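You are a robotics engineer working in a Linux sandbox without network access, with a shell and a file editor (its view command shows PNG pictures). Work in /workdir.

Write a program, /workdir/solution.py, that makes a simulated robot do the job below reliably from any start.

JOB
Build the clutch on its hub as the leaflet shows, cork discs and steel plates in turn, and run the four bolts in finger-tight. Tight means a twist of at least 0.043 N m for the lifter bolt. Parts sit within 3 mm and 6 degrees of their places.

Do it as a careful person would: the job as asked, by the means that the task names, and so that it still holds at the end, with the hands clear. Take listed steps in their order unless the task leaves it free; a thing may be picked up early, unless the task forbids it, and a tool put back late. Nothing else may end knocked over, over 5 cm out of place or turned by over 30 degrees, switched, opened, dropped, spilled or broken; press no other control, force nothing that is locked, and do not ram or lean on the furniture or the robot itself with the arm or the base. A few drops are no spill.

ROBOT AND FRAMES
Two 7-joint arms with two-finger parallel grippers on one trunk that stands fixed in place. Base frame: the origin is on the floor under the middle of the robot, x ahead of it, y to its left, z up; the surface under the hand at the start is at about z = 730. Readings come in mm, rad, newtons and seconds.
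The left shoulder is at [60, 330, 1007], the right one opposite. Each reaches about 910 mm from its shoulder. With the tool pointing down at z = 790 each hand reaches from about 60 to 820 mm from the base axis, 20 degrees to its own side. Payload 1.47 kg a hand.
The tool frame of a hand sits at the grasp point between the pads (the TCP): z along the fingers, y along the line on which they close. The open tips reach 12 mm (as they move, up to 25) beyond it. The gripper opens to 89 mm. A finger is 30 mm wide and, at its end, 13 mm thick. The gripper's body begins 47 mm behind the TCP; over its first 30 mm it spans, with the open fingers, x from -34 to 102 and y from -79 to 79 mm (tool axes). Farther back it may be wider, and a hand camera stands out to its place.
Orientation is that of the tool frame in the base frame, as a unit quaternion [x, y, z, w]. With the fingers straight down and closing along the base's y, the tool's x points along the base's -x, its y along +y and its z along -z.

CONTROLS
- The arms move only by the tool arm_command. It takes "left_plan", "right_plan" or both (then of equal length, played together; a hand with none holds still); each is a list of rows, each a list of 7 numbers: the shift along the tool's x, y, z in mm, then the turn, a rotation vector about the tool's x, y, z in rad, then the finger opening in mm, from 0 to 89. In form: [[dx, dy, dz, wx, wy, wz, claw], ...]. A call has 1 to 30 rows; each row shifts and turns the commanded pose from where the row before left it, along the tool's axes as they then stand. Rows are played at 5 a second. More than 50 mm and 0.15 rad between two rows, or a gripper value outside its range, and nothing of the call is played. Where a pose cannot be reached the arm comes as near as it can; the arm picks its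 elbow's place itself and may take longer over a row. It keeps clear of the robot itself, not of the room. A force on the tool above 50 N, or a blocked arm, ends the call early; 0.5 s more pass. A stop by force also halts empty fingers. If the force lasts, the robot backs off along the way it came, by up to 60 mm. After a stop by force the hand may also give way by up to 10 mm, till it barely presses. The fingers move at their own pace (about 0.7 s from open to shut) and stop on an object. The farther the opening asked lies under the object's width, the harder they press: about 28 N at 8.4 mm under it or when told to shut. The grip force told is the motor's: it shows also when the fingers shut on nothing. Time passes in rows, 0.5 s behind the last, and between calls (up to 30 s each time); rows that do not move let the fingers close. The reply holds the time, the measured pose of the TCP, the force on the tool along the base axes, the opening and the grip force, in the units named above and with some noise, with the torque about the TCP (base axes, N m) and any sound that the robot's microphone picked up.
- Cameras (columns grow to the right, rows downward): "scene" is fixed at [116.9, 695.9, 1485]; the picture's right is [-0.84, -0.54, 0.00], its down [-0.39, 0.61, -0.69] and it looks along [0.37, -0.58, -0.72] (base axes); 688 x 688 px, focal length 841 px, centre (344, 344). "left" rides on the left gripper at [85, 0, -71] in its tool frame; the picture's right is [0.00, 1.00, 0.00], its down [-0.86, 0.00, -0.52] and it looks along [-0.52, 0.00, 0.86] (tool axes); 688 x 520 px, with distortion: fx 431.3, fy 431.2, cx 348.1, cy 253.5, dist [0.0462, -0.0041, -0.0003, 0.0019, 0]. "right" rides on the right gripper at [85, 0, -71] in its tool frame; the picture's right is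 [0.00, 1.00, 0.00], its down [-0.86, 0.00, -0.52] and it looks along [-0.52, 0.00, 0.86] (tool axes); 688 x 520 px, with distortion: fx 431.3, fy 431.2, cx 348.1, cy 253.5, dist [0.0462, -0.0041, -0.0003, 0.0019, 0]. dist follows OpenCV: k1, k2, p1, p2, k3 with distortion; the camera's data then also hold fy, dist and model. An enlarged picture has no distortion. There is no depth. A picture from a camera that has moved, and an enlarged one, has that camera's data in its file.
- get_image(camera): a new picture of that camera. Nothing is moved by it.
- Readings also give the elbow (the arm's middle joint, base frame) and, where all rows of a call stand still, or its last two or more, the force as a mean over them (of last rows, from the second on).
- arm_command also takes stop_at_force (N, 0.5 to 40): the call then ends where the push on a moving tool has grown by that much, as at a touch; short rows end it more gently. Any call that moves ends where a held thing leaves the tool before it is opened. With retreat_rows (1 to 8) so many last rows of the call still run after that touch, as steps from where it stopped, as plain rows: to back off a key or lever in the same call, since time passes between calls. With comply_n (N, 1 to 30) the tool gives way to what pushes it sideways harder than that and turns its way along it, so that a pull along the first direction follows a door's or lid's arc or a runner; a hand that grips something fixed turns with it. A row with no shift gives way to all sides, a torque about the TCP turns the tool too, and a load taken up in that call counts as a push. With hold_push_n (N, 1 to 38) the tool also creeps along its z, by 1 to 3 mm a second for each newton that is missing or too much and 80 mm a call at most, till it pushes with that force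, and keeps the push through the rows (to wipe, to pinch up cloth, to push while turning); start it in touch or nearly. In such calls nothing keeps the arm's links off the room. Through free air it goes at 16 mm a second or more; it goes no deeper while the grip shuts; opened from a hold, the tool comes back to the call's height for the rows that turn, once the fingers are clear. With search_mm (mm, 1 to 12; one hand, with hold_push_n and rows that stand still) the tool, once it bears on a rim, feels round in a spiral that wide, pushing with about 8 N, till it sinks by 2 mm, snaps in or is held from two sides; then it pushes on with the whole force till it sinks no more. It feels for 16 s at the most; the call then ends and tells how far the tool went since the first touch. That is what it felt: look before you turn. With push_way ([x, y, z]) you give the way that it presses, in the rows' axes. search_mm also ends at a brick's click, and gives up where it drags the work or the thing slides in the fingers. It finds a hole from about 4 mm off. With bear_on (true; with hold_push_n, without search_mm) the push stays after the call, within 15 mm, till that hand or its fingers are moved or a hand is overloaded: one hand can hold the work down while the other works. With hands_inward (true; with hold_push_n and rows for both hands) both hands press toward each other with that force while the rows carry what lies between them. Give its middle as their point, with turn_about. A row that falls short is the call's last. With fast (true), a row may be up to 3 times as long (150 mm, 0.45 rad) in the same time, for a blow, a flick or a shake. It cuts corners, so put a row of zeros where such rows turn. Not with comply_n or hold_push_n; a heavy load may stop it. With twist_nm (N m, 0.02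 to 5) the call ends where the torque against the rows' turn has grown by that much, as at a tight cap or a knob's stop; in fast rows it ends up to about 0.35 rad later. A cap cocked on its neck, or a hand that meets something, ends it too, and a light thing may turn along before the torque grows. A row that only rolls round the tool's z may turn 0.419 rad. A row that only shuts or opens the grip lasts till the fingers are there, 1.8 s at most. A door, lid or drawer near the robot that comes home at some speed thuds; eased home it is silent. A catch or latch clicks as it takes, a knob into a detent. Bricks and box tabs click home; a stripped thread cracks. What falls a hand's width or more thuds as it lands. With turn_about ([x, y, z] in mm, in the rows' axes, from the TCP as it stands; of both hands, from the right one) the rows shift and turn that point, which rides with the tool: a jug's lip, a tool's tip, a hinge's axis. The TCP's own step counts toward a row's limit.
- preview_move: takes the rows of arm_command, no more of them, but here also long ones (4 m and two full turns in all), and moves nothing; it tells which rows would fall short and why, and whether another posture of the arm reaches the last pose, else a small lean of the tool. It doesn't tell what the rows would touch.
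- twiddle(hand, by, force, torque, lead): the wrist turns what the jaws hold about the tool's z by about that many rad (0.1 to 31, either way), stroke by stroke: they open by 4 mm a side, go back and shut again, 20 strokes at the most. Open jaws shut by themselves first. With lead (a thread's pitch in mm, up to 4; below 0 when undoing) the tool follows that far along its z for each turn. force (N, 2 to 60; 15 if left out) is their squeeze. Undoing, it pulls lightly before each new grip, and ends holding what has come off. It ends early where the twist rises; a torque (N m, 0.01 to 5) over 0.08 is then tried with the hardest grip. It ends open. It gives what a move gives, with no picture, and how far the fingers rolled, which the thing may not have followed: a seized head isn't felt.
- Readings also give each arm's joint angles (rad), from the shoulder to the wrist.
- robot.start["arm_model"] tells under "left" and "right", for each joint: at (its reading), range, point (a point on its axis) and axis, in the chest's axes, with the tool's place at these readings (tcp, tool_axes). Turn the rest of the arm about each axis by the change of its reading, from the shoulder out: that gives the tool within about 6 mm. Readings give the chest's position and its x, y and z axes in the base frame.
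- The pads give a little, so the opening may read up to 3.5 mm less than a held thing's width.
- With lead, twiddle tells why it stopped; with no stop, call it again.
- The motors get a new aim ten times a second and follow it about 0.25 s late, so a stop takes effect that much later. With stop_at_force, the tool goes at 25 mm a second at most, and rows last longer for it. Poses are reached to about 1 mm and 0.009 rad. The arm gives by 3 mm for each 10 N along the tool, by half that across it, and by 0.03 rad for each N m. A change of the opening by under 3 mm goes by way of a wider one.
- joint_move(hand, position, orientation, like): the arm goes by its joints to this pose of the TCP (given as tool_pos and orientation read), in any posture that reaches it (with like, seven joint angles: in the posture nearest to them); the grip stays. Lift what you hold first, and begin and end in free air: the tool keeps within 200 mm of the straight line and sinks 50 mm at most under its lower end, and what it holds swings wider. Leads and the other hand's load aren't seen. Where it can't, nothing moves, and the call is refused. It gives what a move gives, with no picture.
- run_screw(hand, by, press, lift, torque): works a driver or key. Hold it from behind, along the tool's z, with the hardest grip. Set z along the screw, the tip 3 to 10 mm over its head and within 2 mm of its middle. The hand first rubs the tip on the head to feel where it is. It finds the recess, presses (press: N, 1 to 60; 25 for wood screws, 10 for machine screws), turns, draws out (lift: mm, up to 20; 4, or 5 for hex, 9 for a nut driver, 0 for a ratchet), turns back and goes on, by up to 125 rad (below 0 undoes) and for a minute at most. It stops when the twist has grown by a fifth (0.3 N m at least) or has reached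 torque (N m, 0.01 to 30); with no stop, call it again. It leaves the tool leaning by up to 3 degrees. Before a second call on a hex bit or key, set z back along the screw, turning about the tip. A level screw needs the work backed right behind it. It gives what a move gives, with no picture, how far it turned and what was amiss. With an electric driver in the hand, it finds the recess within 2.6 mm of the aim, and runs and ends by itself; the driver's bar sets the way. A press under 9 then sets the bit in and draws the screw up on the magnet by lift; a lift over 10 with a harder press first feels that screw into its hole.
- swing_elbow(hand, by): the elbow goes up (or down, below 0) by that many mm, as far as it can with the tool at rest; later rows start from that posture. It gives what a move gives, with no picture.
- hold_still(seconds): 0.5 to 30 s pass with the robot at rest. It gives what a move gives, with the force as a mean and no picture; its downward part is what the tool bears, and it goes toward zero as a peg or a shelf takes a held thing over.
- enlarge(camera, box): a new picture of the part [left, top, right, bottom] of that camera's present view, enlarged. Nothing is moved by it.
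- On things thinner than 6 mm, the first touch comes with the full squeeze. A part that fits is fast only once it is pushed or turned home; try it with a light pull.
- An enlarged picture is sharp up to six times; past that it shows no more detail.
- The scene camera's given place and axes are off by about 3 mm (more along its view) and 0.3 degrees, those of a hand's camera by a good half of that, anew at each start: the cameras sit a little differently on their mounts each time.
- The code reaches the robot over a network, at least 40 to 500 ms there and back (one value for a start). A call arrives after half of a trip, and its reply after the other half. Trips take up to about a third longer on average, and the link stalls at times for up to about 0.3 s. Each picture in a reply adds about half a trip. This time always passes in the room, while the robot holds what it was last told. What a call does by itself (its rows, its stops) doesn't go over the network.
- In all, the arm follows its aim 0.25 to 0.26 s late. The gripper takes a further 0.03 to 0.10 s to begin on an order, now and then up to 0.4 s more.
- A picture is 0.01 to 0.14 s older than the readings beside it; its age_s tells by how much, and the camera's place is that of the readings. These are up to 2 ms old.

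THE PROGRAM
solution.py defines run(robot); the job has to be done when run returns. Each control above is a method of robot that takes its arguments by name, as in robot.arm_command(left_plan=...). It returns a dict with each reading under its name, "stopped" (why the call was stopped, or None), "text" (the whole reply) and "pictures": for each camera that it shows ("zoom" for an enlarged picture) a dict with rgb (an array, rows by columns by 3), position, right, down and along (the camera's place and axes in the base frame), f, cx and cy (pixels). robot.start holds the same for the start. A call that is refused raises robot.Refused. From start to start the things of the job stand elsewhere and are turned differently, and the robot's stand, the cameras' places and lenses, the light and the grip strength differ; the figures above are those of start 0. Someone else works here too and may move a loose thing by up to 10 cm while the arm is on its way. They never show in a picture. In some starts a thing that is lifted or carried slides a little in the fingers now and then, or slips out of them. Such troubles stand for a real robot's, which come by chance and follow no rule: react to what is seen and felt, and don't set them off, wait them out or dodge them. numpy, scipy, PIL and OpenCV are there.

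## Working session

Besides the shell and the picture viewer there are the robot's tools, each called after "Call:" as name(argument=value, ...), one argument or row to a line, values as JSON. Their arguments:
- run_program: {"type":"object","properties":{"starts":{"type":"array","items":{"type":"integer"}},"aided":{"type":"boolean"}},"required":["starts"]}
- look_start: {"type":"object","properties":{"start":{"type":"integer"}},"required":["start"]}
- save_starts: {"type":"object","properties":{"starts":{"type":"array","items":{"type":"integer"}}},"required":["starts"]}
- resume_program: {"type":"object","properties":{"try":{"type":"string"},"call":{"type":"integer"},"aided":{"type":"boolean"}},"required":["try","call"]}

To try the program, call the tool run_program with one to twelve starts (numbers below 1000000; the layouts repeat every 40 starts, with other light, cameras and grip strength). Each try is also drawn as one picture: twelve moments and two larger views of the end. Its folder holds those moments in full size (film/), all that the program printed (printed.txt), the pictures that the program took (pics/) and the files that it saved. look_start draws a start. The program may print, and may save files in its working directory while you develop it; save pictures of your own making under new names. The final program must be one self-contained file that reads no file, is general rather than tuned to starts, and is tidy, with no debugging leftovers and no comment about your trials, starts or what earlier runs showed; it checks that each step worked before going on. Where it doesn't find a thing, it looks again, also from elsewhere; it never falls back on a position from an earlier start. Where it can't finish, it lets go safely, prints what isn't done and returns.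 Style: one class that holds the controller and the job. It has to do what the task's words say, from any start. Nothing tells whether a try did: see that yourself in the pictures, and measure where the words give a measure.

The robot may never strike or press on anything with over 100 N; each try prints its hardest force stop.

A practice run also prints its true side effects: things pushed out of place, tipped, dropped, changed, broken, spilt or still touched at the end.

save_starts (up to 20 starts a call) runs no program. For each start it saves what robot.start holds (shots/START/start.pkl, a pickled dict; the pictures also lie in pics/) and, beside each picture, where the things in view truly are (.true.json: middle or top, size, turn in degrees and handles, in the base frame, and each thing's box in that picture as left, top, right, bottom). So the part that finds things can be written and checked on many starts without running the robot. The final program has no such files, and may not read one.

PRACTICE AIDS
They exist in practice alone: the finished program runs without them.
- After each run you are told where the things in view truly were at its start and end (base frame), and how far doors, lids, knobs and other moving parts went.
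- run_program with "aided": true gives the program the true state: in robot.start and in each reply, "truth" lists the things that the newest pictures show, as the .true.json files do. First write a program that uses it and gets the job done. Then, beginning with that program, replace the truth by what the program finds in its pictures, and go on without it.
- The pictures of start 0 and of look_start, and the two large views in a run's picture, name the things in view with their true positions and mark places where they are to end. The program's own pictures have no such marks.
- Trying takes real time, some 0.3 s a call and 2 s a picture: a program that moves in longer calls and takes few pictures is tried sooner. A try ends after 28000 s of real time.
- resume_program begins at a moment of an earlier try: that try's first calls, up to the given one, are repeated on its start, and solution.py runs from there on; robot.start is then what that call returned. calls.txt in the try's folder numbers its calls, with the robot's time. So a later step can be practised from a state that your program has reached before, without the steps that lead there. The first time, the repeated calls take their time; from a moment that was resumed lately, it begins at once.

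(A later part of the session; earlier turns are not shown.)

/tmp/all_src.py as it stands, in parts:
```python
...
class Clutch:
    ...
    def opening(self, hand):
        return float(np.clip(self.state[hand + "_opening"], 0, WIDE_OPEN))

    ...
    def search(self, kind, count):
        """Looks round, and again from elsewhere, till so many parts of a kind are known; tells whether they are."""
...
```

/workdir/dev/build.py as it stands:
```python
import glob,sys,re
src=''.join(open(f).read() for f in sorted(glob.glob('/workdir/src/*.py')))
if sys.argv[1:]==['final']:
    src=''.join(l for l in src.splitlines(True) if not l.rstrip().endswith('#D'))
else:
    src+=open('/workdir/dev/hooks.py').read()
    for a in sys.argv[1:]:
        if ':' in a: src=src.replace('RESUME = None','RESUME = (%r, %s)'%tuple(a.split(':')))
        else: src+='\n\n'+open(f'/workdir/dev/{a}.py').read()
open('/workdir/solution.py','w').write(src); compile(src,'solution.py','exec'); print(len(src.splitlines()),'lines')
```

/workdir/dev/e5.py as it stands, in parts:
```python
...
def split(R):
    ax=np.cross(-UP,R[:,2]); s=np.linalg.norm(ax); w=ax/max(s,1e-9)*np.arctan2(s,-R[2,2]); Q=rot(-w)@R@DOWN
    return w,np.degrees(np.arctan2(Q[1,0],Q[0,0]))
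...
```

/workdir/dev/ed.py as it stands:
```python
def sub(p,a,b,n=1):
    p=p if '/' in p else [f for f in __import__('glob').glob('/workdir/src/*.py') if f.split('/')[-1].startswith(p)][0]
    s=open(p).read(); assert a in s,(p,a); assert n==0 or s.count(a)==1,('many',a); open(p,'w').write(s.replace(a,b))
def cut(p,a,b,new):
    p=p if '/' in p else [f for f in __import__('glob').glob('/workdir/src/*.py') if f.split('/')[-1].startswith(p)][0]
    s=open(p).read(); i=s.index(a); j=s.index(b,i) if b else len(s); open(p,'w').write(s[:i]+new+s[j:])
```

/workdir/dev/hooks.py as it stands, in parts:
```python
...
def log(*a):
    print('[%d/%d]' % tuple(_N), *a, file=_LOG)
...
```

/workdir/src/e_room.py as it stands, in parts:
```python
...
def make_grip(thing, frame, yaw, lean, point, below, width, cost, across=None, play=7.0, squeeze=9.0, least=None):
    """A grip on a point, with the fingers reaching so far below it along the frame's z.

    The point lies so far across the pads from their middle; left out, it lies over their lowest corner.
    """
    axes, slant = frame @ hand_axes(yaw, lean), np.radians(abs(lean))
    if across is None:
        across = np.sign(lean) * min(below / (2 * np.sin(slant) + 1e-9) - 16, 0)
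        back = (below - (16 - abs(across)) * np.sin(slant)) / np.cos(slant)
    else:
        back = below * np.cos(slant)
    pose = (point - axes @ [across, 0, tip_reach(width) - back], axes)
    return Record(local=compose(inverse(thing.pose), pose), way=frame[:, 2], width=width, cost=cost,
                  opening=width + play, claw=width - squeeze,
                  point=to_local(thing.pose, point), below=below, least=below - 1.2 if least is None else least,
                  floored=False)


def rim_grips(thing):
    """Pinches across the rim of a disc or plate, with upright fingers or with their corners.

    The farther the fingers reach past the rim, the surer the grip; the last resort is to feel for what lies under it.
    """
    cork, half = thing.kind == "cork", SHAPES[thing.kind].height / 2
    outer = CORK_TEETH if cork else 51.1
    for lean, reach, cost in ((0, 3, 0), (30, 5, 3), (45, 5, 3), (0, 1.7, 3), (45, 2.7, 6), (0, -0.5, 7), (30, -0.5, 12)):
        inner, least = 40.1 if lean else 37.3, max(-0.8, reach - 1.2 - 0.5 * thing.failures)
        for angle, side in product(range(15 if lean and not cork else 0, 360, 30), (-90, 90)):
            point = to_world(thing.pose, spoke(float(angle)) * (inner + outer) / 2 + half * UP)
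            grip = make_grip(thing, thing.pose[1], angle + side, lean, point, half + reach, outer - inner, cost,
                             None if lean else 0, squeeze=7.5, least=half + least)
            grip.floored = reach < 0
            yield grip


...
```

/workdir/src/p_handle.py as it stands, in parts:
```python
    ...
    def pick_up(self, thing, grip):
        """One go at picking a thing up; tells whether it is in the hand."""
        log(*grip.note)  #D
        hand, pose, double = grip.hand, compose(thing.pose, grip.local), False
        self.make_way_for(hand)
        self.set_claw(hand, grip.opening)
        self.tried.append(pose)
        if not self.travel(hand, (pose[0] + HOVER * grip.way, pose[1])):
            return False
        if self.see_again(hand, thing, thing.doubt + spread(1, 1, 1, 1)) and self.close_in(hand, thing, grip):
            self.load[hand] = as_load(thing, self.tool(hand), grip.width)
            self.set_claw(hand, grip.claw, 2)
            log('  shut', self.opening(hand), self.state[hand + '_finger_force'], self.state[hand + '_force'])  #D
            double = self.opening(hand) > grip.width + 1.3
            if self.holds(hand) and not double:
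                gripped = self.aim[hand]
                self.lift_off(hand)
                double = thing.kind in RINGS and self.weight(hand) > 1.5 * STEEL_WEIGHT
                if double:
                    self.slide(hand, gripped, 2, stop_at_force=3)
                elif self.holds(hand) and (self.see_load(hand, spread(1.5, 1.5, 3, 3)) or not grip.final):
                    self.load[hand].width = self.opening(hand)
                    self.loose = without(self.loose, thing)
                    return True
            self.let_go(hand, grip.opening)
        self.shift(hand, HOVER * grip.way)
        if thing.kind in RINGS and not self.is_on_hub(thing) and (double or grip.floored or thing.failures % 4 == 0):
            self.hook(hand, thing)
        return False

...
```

View /workdir/view/a.png

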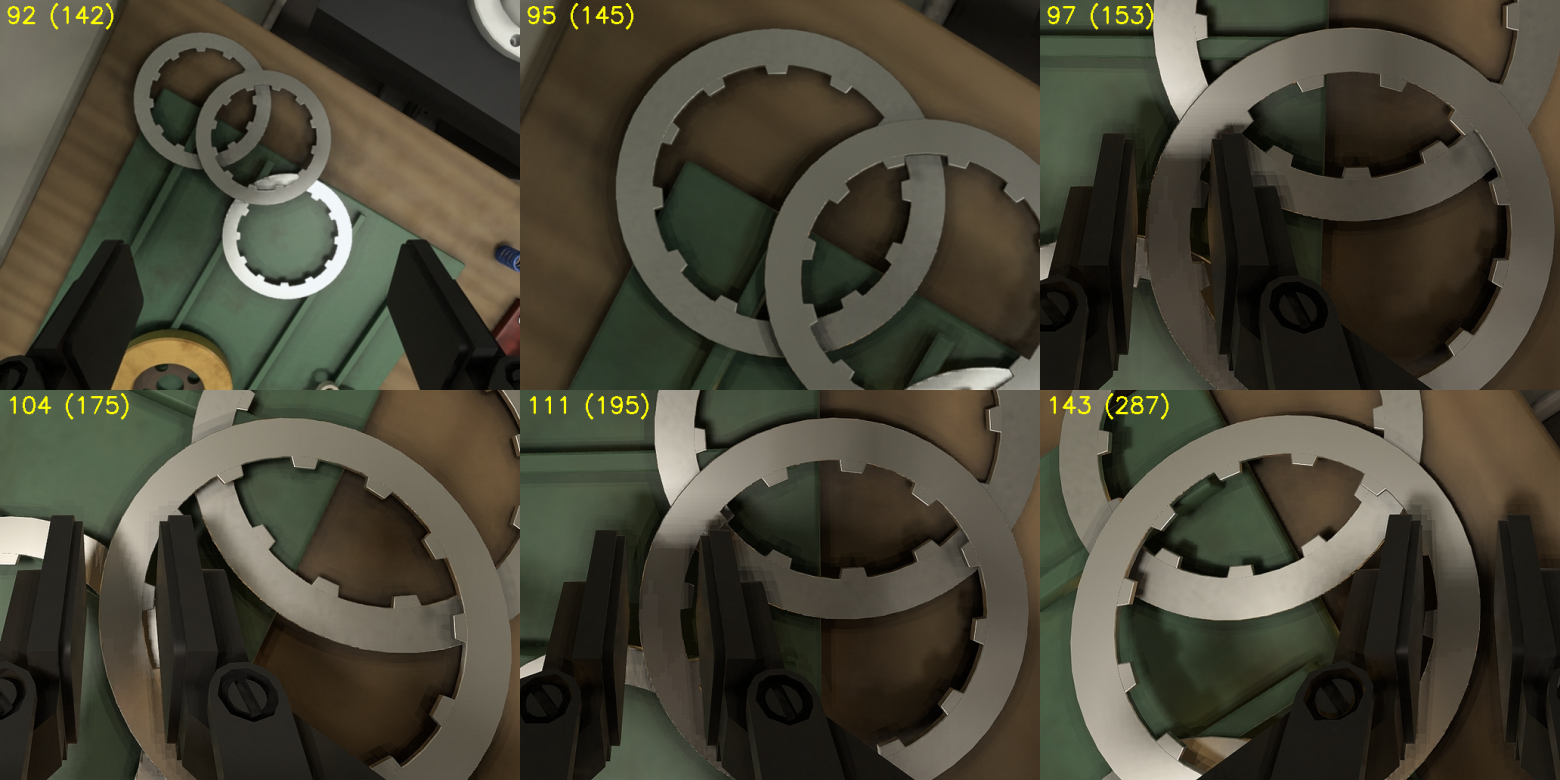

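```bash
cd /workdir/dev; timeout 20 python3 - <<'EOF'
from ed import *
sub('e_room','''                  floored=False)''','''                  floored=False, widest=width + 1.3)''')
sub('e_room','''            grip.floored = reach < 0
''','''            grip.floored, grip.widest = reach < 0, outer - 36
''')
sub('p_handle','double = self.opening(hand) > grip.width + 1.3','double = self.opening(hand) > grip.widest')
EOF
for r in ../runs/070_*; do echo "$(basename $r) grips $(grep -c '] grip ' $r/log.txt) $(grep -o -E 'LOST [a-z]+|MISFIT|SHOVE|STUCK|RAKE|HOOKED|PARKED|NO GRIP|NO TRAVEL|REFUSED|SOUND [a-z]+|GONE' $r/log.txt | sort | uniq -c | awk '{printf "%s %s%s, ",$1,$2,$3}') $(grep 'STEP 16' $r/log.txt | grep -o 'cpu.*wall [0-9]*')"; done; grep -h -E "MISFIT" ../runs/070_*/log.txt | head -20
```

```text
070_start140 grips 31 1 PARKED, 8 REFUSED,  
070_start145 grips 25 9 GONE, 2 HOOKED, 1 MISFIT, 2 PARKED, 3 SHOVE, 2 STUCK,  cpu 207 wall 1798
070_start154 grips 29 7 GONE, 1 MISFIT, 1 NOTRAVEL, 6 PARKED, 3 REFUSED, 4 SHOVE, 2 STUCK,  cpu 235 wall 2296
070_start159 grips 24 4 GONE, 2 MISFIT, 4 PARKED, 1 REFUSED, 8 SHOVE, 3 STUCK,  cpu 293 wall 2129
070_start168 grips 28 4 GONE, 3 MISFIT, 1 NOTRAVEL, 6 PARKED, 4 SHOVE, 4 STUCK,  cpu 292 wall 2411
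070_start169 grips 29 4 GONE, 2 MISFIT, 1 NOGRIP, 7 PARKED, 3 RAKE, 1 REFUSED, 3 SHOVE, 7 STUCK,  cpu 262 wall 2290
070_start176 grips 29 3 GONE, 3 MISFIT, 1 NOTRAVEL, 2 PARKED, 2 SHOVE, 1 STUCK,  cpu 210 wall 2079
070_start178 grips 24 4 GONE, 6 PARKED, 3 SHOVE, 3 STUCK,  cpu 280 wall 2051
070_start183 grips 23 1 MISFIT, 5 PARKED,  cpu 209 wall 1924
070_start186 grips 22 1 GONE, 1 MISFIT, 2 PARKED,  cpu 168 wall 1850
070_start198 grips 23 3 GONE, 2 NOTRAVEL, 3 PARKED, 2 SHOVE, 2 STUCK,  cpu 234 wall 2023
070_start267 grips 32 11 GONE, 6 HOOKED, 4 MISFIT, 1 PARKED, 2 SHOVE, 3 STUCK,  cpu 238 wall 2220
[502/253] MISFIT [0.63 7.64 3.84 0.  ]
[579/272] MISFIT [0.94 2.23 3.22 0.  ]
[449/220] MISFIT [ 1.44 10.28  7.52  0.  ]
[482/238] MISFIT [1.45 4.52 6.44 0.  ]
[530/263] MISFIT [0.78 2.76 1.52 0.  ]
[566/282] MISFIT [0.67 2.25 1.32 0.  ]
[602/302] MISFIT [0.74 3.01 0.71 0.  ]
[222/126] MISFIT [ 0.26 11.69 12.87 -0.25]
[670/301] MISFIT [0.81 9.5  4.87 0.  ]
[445/198] MISFIT [1.06 1.04 4.61 0.  ]
[543/239] MISFIT [0.33 6.63 3.88 0.  ]
[662/285] MISFIT [1.63 4.26 3.15 0.  ]
[329/174] MISFIT [0.96 4.73 5.19 0.  ]
[352/167] MISFIT [0.77 2.37 2.24 0.  ]
[418/206] MISFIT [ 0.3  12.77 13.56 -0.25]
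[682/317] MISFIT [ 1.6  10.99  6.32  0.  ]
[740/347] MISFIT [0.54 3.6  2.73 0.  ]
[779/368] MISFIT [0.88 7.63 6.09 0.  ]
```

```bash
cd /workdir; timeout 60 python3 - <<'EOF'
import glob,re
for f in sorted(glob.glob('runs/0[67]*/log.txt')):
    L=open(f).read().split('\n'); ev=[]; last=-1; kind=''
    for i,l in enumerate(L):
        m=re.search(r'STEP (\d+) (\w+)',l)
        if m: last=int(m[1])
        m=re.search(r'grip \w+ (\w+)',l)
        if m: kind=m[1]
        if 'left the tool' in l and 'row 2 ' not in l:
            nxt=' '.join(L[i:i+4]); m=re.search(r'LOST \w+ \[\s*([-\d.]+)\s+([-\d.]+)\s+([-\d.]+)',nxt)
            ev.append('%s@%d%s%s'%(kind,last,'(z%d)'%(float(m[3])-730) if m else '','!' if 'thud' in nxt else ''))
    if ev:
        p=f.replace('log.txt','printed.txt')
        try: out=open(p).read().strip().split('\n')[-1][:60]
        except: out='?'
        print(f.split('/')[1],' '.join(ev),'| last',last,'|',out)
EOF
```

```text
060_start42 steel@3(z123) | last 11 | Not done: these parts are not fitted: spring, star plate, bo
060_start52 cork@2 star@12(z115) star@12(z117)! | last 16 | Not done: these parts are not fitted: bolt.
060_start60 steel@1 | last 16 | Not done: these parts are not fitted: bolt.
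064_start121 bolt@15 | last 16 | The clutch is built and its four bolts are finger-tight.
064_start122 steel@1(z107) cork@2(z119) | last 16 | The clutch is built and its four bolts are finger-tight.
064_start124 cork@0 bolt@16(z114)! | last 16 | The clutch is built and its four bolts are finger-tight.
064_start126 cork@0(z120) | last 16 | The clutch is built and its four bolts are finger-tight.
064_start128 bolt@16 | last 16 | The clutch is built and its four bolts are finger-tight.
064_start134 cork@2(z118)! cork@4(z119) star@12 | last 16 | The clutch is built and its four bolts are finger-tight.
064_start142 steel@3(z116) steel@3(z119) bolt@13(z117) | last 16 | The clutch is built and its four bolts are finger-tight.
065_start189 spring@11(z115)! | last 16 | The clutch is built and its four bolts are finger-tight.
065_start70 steel@1(z120) gold@7(z115) | last 16 | The clutch is built and its four bolts are finger-tight.
065_start72 cork@0(z119) | last 16 | The clutch is built and its four bolts are finger-tight.
065_start74 cork@0 cork@2(z117) | last 5 | Not done: these parts are not fitted: steel plate, cork disc
065_start78 steel@1(z118) | last 16 | Not done: these parts are not fitted: bolt.
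067_start147 cork@-1 steel@-1 | last -1 | Not done: test.
067_start41 cork@-1 | last -1 | Not done: test.
067_start50 cork@-1 cork@-1! steel@-1 | last -1 | Not done: test.
068_start113 cork@4(z121) cork@6 gold@7(z125) spring@10! bolt@16(z112)! | last 16 | The clutch is built and its four bolts are finger-tight.
068_start114 cork@0! cork@4(z117) | last 6 | Not done: these parts are not fitted: cork disc, pressure pl
068_start131 spring@9(z117) | last 16 | The clutch is built and its four bolts are finger-tight.
068_start135 bolt@15(z114) | last 16 | The clutch is built and its four bolts are finger-tight.
068_start138 gold@7(z115) bolt@15(z117) bolt@15 | last 15 | Not done: these parts are not fitted: bolt, bolt.
070_start154 cork@0 spring@10 | last 16 | The clutch is built and its four bolts are finger-tight.
070_start178 bolt@14 | last 16 | The clutch is built and its four bolts are finger-tight.
070_start267 steel@1 steel@1 steel@3 | last 16 | The clutch is built and its four bolts are finger-tight.
```

```bash
cd /workdir; python3 dev/build.py final; timeout 60 python3 - <<'EOF'
import ast,re,collections
s=open('solution.py').read(); t=ast.parse(s)
for i,l in enumerate(s.split('\n'),1):
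    if len(l)>120: print(i,len(l),l.strip()[:70])
words=collections.Counter(re.findall(r'[A-Za-z_]\w*',s))
names=set()
for n in ast.walk(t):
    if isinstance(n,(ast.FunctionDef,ast.ClassDef)): names.add(n.name)
    if isinstance(n,ast.Name) and isinstance(n.ctx,ast.Store): names.add(n.id)
    if isinstance(n,ast.alias): names.add(n.asname or n.name)
    if isinstance(n,ast.Attribute) and isinstance(n.ctx,ast.Store): names.add(n.attr)
print('once:',[n for n in names if words[n]==1])
for f in ast.walk(t):
    if isinstance(f,ast.FunctionDef):
        loads={n.id for n in ast.walk(f) if isinstance(n,ast.Name) and isinstance(n.ctx,ast.Load)}
        un=[n.id for n in ast.walk(f) if isinstance(n,ast.Name) and isinstance(n.ctx,ast.Store) and n.id not in loads and n.id!='_']+[a.arg for a in f.args.args if a.arg not in loads and a.arg!='self']
        if un: print('unused in',f.name,un)
print([l for l in s.split('\n') if re.search(r'\blog\(|desc\(|\.note\b',l)])
EOF
cat src/f_hint.py
```

```text
2269 lines
214 126 *[("spring", (*post, 46.0)) for post in POSTS], ("star", (0, 0, 68.2))
502 121 met = trust * np.exp(-0.5 * (misses / fine) ** 2) * (kind not in RINGS
746 122 for lean, reach, cost in ((0, 3, 0), (30, 5, 3), (45, 5, 3), (0, 1.7, 
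799 122 yield make_grip(thing, np.eye(3), heading(way) + 90, lean, middle(thin
865 127 tip = np.r_[(behind + bite * ahead)[:2], level + 1 + max([9.5, 12.8] *
1047 123 """The part of one of these kinds that a view shows best in the direct
1337 125 route = [stop for stop in route if min(norm(change_between(stop, end))
1476 123 fixed = self.see_hub(hand, view) if norm((self.hub.pose[0] - centre)[:
1548 130 return sum(norm(pose[0] - position) < 15 and abs(np.diag(axes.T @ pose
1569 126 handicaps = {hand: 2 * rank + 2 * (self.posture(hand, over_hub) is Non
1572 124 grips = [(grip.cost + 4 * self.tries_at(pose) + 3 * np.clip(self.clash
1657 124 if strain is not None and all(self.room((pose[0] + run * way, axes), o
1895 121 yield from (pose for _, pose in sorted((pair for pair in strains if pa
1947 125 for shove in sorted(shoves_for(thing, np.vstack([near, self.steps_roun
1953 125 if rise > max(3, height - 4) or any(self.room(stop, near, shove.openin
2002 121 """The path along which a disc best rakes a thing out, with its hand a
2093 127 return (8 * any(lies_on(other, thing) for other in self.loose) - 3 * a
2103 122 """One go at a part or at what is in its way, by a grip or else a shov
once: ['__init__']
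['        view.blurred[blur] = np.log(smooth + 25)', '    colour = np.log(np.exp(image) - 19)', '            self.note(hand, hints[0], ROUND, fixed)', '                self.note(hand, point, ("star",), fixed)', '                self.note(hand, point, (kind,), fixed)']


# ------------------------------------------------------------------ finding
# The bench is mapped on a grid. A tint is the logarithm of red and of blue against green.

CELL = 2.0
GRID = np.moveaxis(np.mgrid[150:1000:CELL, -760:620:CELL], 0, -1)
PART_LEVEL = TABLE + 13
TINTS = {"wood": (0.2, -0.29), "grey": (0.05, -0.08), "yellow": (0.26, -0.54), "green": (-0.2, -0.22),
         "blue": (-0.13, 0.13), "navy": (-0.2, 0.42), "red": (0.62, -0.14)}
# How a loose part may lie: its tilt, the step between the headings to try and the doubt in its tilt, in degrees.
LIES = {"cork": [(0, 360, 6)], "steel": [(0, 360, 6)], "gold": [(0, 360, 6)], "star": [(0, 360, 7), (18, 60, 7)],
        "spring": [(0, 360, 2), (90, 30, 6), (45, 60, 15)],
        "bolt": [(0, 360, 2), (180, 360, 2), (72, 30, 6), (100, 30, 6), (18, 60, 6), (40, 60, 12)]}


def disc(radius):
    size = 2 * int(radius / CELL) + 1
    return cv2.getStructuringElement(cv2.MORPH_ELLIPSE, (size, size))


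def opened(mask, radius):
    return cv2.morphologyEx(mask.astype(np.uint8), cv2.MORPH_OPEN, disc(radius)) > 0


def closed(mask, radius):
    return ~opened(~mask, radius)


def cells_of(points):
    cells = np.rint((np.reshape(points, (-1, 3))[:, :2] - GRID[0, 0]) / CELL).astype(int)
    return tuple(np.clip(cells, 0, np.array(GRID.shape[:2]) - 1).T)


def footprint(points, margin):
    """The cells within a margin of these points."""
    mask = np.zeros(GRID.shape[:2], np.uint8)
    mask[cells_of(points)] = 1
    return cv2.dilate(mask, disc(margin)) > 0


def plan_of(view, z):
    """A view laid on the grid at a height: its colours, its edges, and which surface each cell seems to be.

    An edge is a complex number with twice its direction as the phase.
    """
    pixels = project(view, np.dstack([GRID, np.full(GRID.shape[:2], z)]))
    blur = round(max(0.8, 0.6 * pixels_per_mm(view, on_level(view, view.centre, z))), 1)
    image, shown = sample(log_image(view, blur), pixels), sample(view.free, pixels, cv2.BORDER_CONSTANT) > 0
    colour = np.log(np.exp(image) - 19)
    tint = colour[..., [0, 2]] - colour[..., [1]]
    woody = shown & (norm(tint - TINTS["wood"]) < 0.15)
    if woody.sum() > 500:
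        tint += TINTS["wood"] - np.median(tint[woody], 0)
    labels = np.argmin([norm(tint - np.float32(reference)) for reference in TINTS.values()], 0)
    dx, dy = (cv2.Sobel(image, cv2.CV_32F, a, b) / 4 for a, b in ((0, 1), (1, 0)))
    edges = ((dx + 1j * dy) ** 2).sum(-1)
    edges *= cv2.erode(shown.astype(np.uint8), disc(CELL)) / (abs(edges) + 0.15 ** 2)
    return Record(view=view, z=z, light=image.mean(-1), tint=tint, shown=shown, edges=edges,
                  **{name: shown & (labels == k) for k, name in enumerate(TINTS)})


def explained_by(plan, things, margin):
    """The cells on which these things appear."""
    points = np.vstack([np.zeros((0, 3))] + [skin(thing) for thing in things])
    return footprint(on_level(plan.view, project(plan.view, points), plan.z), margin)


def ground_in(plan, things):
    """For each cell the height of the bench, a board or a rib; ribs show as thin light lines."""
    bare = plan.shown & ~explained_by(plan, things, 3)
    painted, wooden = (cv2.GaussianBlur(np.float32(mask & bare), (0, 0), 2)
                       for mask in (plan.yellow | plan.green | plan.blue | plan.navy, plan.wood))
    board = painted > wooden
    lines = cv2.morphologyEx(np.where(bare, plan.light, plan.light.max()), cv2.MORPH_TOPHAT, disc(4)) * bare
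    lines = np.uint8(lines > np.where(cv2.erode(np.uint8(board), disc(4)), 0.06, 0.16))
    _, labels, sizes, _ = cv2.connectedComponentsWithStats(lines)
    ribs = cv2.dilate(lines * (sizes[labels, cv2.CC_STAT_AREA] > 5), disc(2)) > 0
    return np.select([ribs, board], [RIB_TOP, BOARD_TOP], TABLE)


def on_circles(values, radii, width, waves=0):
    """For each cell, the mean of the values on circles round it, weighted by a wave along them."""
    offsets = np.add.outer(np.arange(-36, 37), 1j * np.arange(-36, 37)) * CELL
    band = sum(np.exp(-0.5 * ((abs(offsets) - radius) / width) ** 2) / radius for radius in radii)
    kernel = band / band.sum() * np.exp(1j * waves * np.angle(offsets))
    parts = (np.real, np.imag) if waves else (np.real,)
    return sum(cv2.filter2D(np.float32(part(values)), -1, np.float32(part(kernel))) for part in parts)


def peaks_of(plan, response, least, apart):
    cells = np.nonzero((response > least) & (response >= cv2.dilate(response, disc(apart))))
    log('peaks', np.c_[GRID[cells], 100 * response[cells]].round().astype(int).tolist()[:12])  #D
    return [np.r_[cell, plan.z] for cell in GRID[cells][np.argsort(-response[cells])]]


def hub_hints(plan):
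    """Middles of grey discs with red round them, most likely first."""
    return peaks_of(plan, on_circles(plan.red, (62,), 4) * on_circles(plan.grey, (12, 28, 42), 5), 0.08, 30)


def round_hints(plan, things, allowed):
    """Middles of what may be plates (two circles) or cork discs (a reddish band) other than these things."""
    new = plan.shown & ~explained_by(plan, things, 3)
    redness = cv2.morphologyEx(cv2.blur(plan.tint @ np.float32([1, 0.5]), (2, 2)), cv2.MORPH_TOPHAT, disc(10))
    edges, band = plan.edges * new, np.minimum(redness / 0.16, 1) * new
    response = np.max([on_circles(edges, (40.4, 51), 1.6, 2), on_circles(edges, (31, 54.5), 1.6, 2),
                       on_circles(band, (45.5,), 2) - on_circles(band, (33, 58), 2)], 0)
    return peaks_of(plan, response * allowed, 0.27, 6)


def star_hints(plan, allowed):
    """Middles of dark rings the size of the star plate's bearing with metal round them."""
    darkness = on_circles(plan.light, (13,), 1) - on_circles(plan.light, (8,), 1)
    return peaks_of(plan, darkness * on_circles(plan.grey, (4, 8, 11), 1.5) * allowed, 0.36, 16)


def patch_hints(plan, things, allowed, kind):
    """Middles of patches with the colour and size of a spring or bolt; the things begin with the hub."""
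    base = norm(GRID - on_level(plan.view, project(plan.view, things[0].pose[0]), plan.z)[:2]) < FLANGE
    if kind == "spring":
        mask = closed((plan.navy | plan.blue & base) & ~explained_by(plan, things[1:], 3), 8)
    else:
        mask = opened((plan.grey | plan.wood & base) & ~explained_by(plan, things, 4), CELL)
    close = pixels_per_mm(plan.view, on_level(plan.view, plan.view.centre, plan.z)) > 1.25
    glints = base | (plan.light > min(np.median(plan.light[plan.shown]) + 0.3, 5.55)) | (close or kind == "spring")
    count, labels = cv2.connectedComponents((mask & allowed).astype(np.uint8))
    patches = sorted((np.nonzero(labels == label) for label in range(1, count)), key=lambda cells: -len(cells[0]))
    return [np.r_[GRID[cells].mean(0), plan.z] for cells in patches
            if 8 <= len(cells[0]) <= 350 and plan.light[cells].std() > 0.05 and glints[cells].any()]


def first_guess(view, kind, axes, point, floor, covers):
    """The pose on a floor at which what shows of a part appears in the direction of a point."""
    points, pixel = SURFACES[kind][::3] @ axes.T, project(view, point)
    lift = floor - points[:, 2].min()
    origin = np.r_[on_level(view, pixel, lift + points[:, 2].mean())[:2] - points[:, :2].mean(0), lift]
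    for _ in range(3 if kind in SLIM else 0):
        shown = (points + origin)[~behind_things(points + origin, view, covers[:1])]
        if len(shown):
            origin += 0.8 * (on_level(view, pixel, shown[:, 2].mean()) - shown.mean(0))
    return origin, axes


def bolts_by_thread(view, point, floor, covers):
    """Fits of a lying bolt with its shank where a view shows a thread near a point."""
    patch, strength, way = max(((*thread_in(view, point, way, 19, 12), way) for way in spoke(np.arange(0.0, 180, 10))),
                               key=lambda found: found[1].max())
    pixel = project(view, np.average(patch, (0, 1), np.dstack([np.maximum(strength - 0.7 * strength.max(), 0)] * 3)))
    for angle, tilt in product((0, 180), (72, 103)) if strength.max() > 0.38 else ():
        axes = about_z(heading(way) + angle) @ about_y(tilt)
        shank = on_level(view, pixel, floor - (SURFACES["bolt"] @ axes[2]).min() + SHANK * axes[2, 2])
        yield fit(view, "bolt", (shank - SHANK * axes[:, 2], axes), spread(1.2, 2, 4, 6), covers, True)


def recognise(view, point, kinds, floor, covers):
    """The part of one of these kinds that a view shows best in the direction of a point; the covers begin with the hub."""
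    ray = np.r_[(view.pose[0] - point) / (view.pose[0] - point)[2], 0, 0, 0]
    sheltered = kinds[0] in SLIM and norm((point - covers[0].pose[0])[:2]) < FLANGE
    threaded = bolts_by_thread(view, point, floor, covers) if kinds == ("bolt",) else ()
    fits = [(found.score + found.proof - 0.07 - 0.25 * sheltered, found) for found in threaded]
    for kind in kinds:
        for tilt, step, doubt in LIES[kind]:
            prior = spread(2.5, 0.7, doubt, 0.4 * step if 20 < tilt < 160 else 3) + 4.5 ** 2 * np.outer(ray, ray)
            depths = (0, 3, 6, 9) if sheltered and kind == "bolt" and not tilt else (0,)
            for angle, deeper in product(range(0, 180 if tilt == 90 else 360, step), depths):
                origin, axes = first_guess(view, kind, about_z(angle) @ about_y(tilt), point, floor, covers)
                guess = (origin - deeper * unit(ray[:3] * [1, 1, 0]), axes)
                found = fit(view, kind, guess, spread(1.8, 1, doubt, 3) if deeper else prior, covers, True)
                fits.append((found.score + found.proof - 0.012 * doubt - 0.25 * (sheltered and tilt > 30), found))
            best = max(fits, key=itemgetter(0))[1]
            if convincing(best, 0.2):
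                return best
    return best


def lies_on(upper, lower):
    """Whether one thing lies over a part of another."""
    if upper is lower or norm(middle(upper) - middle(lower)) > SHAPES[upper.kind].radius + SHAPES[lower.kind].radius:
        return False
    tops, bottoms = skin(upper), skin(lower)
    first, second = np.nonzero(cdist(tops[:, :2], bottoms[:, :2]) < 1.5)
    return len(first) > 12 and (tops[first, 2] - bottoms[second, 2]).mean() > 0
```

```bash
cd /workdir; ls; ls src; wc -l src/* solution.py; awk 'length>120 {print FILENAME": "FNR": "length}' src/*
```

```text
dev
pics
runs
shots
solution.py
src
src_bak_0005
src_bak_0110
src_bak_1630
src_bak_1750
src_bak_1915
src_bak_1930
src_bak_1940
src_bak_2020
src_bak_2135
src_bak_2330
start0
view
a_base.py
b_shapes.py
c_fit.py
d_hand.py
e_room.py
f_hint.py
m_core.py
n_travel.py
o_find.py
p_handle.py
q_job.py
   115 src/a_base.py
   130 src/b_shapes.py
   294 src/c_fit.py
   117 src/d_hand.py
   235 src/e_room.py
   183 src/f_hint.py
   140 src/m_core.py
   184 src/n_travel.py
   159 src/o_find.py
   330 src/p_handle.py
   427 src/q_job.py
  2269 solution.py
  4583 total
src/b_shapes.py: 99: 126
src/c_fit.py: 257: 121
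src/e_room.py: 90: 122
src/e_room.py: 143: 122
src/e_room.py: 209: 127
src/f_hint.py: 157: 123
src/n_travel.py: 127: 125
src/o_find.py: 91: 123
src/p_handle.py: 6: 130
src/p_handle.py: 27: 126
src/p_handle.py: 30: 124
src/p_handle.py: 49: 342
src/p_handle.py: 64: 143
src/p_handle.py: 93: 214
src/p_handle.py: 119: 124
src/p_handle.py: 202: 150
src/p_handle.py: 230: 187
src/p_handle.py: 321: 132
src/q_job.py: 36: 121
src/q_job.py: 89: 125
src/q_job.py: 95: 125
src/q_job.py: 104: 495
src/q_job.py: 148: 121
src/q_job.py: 159: 215
src/q_job.py: 244: 127
src/q_job.py: 254: 122
```

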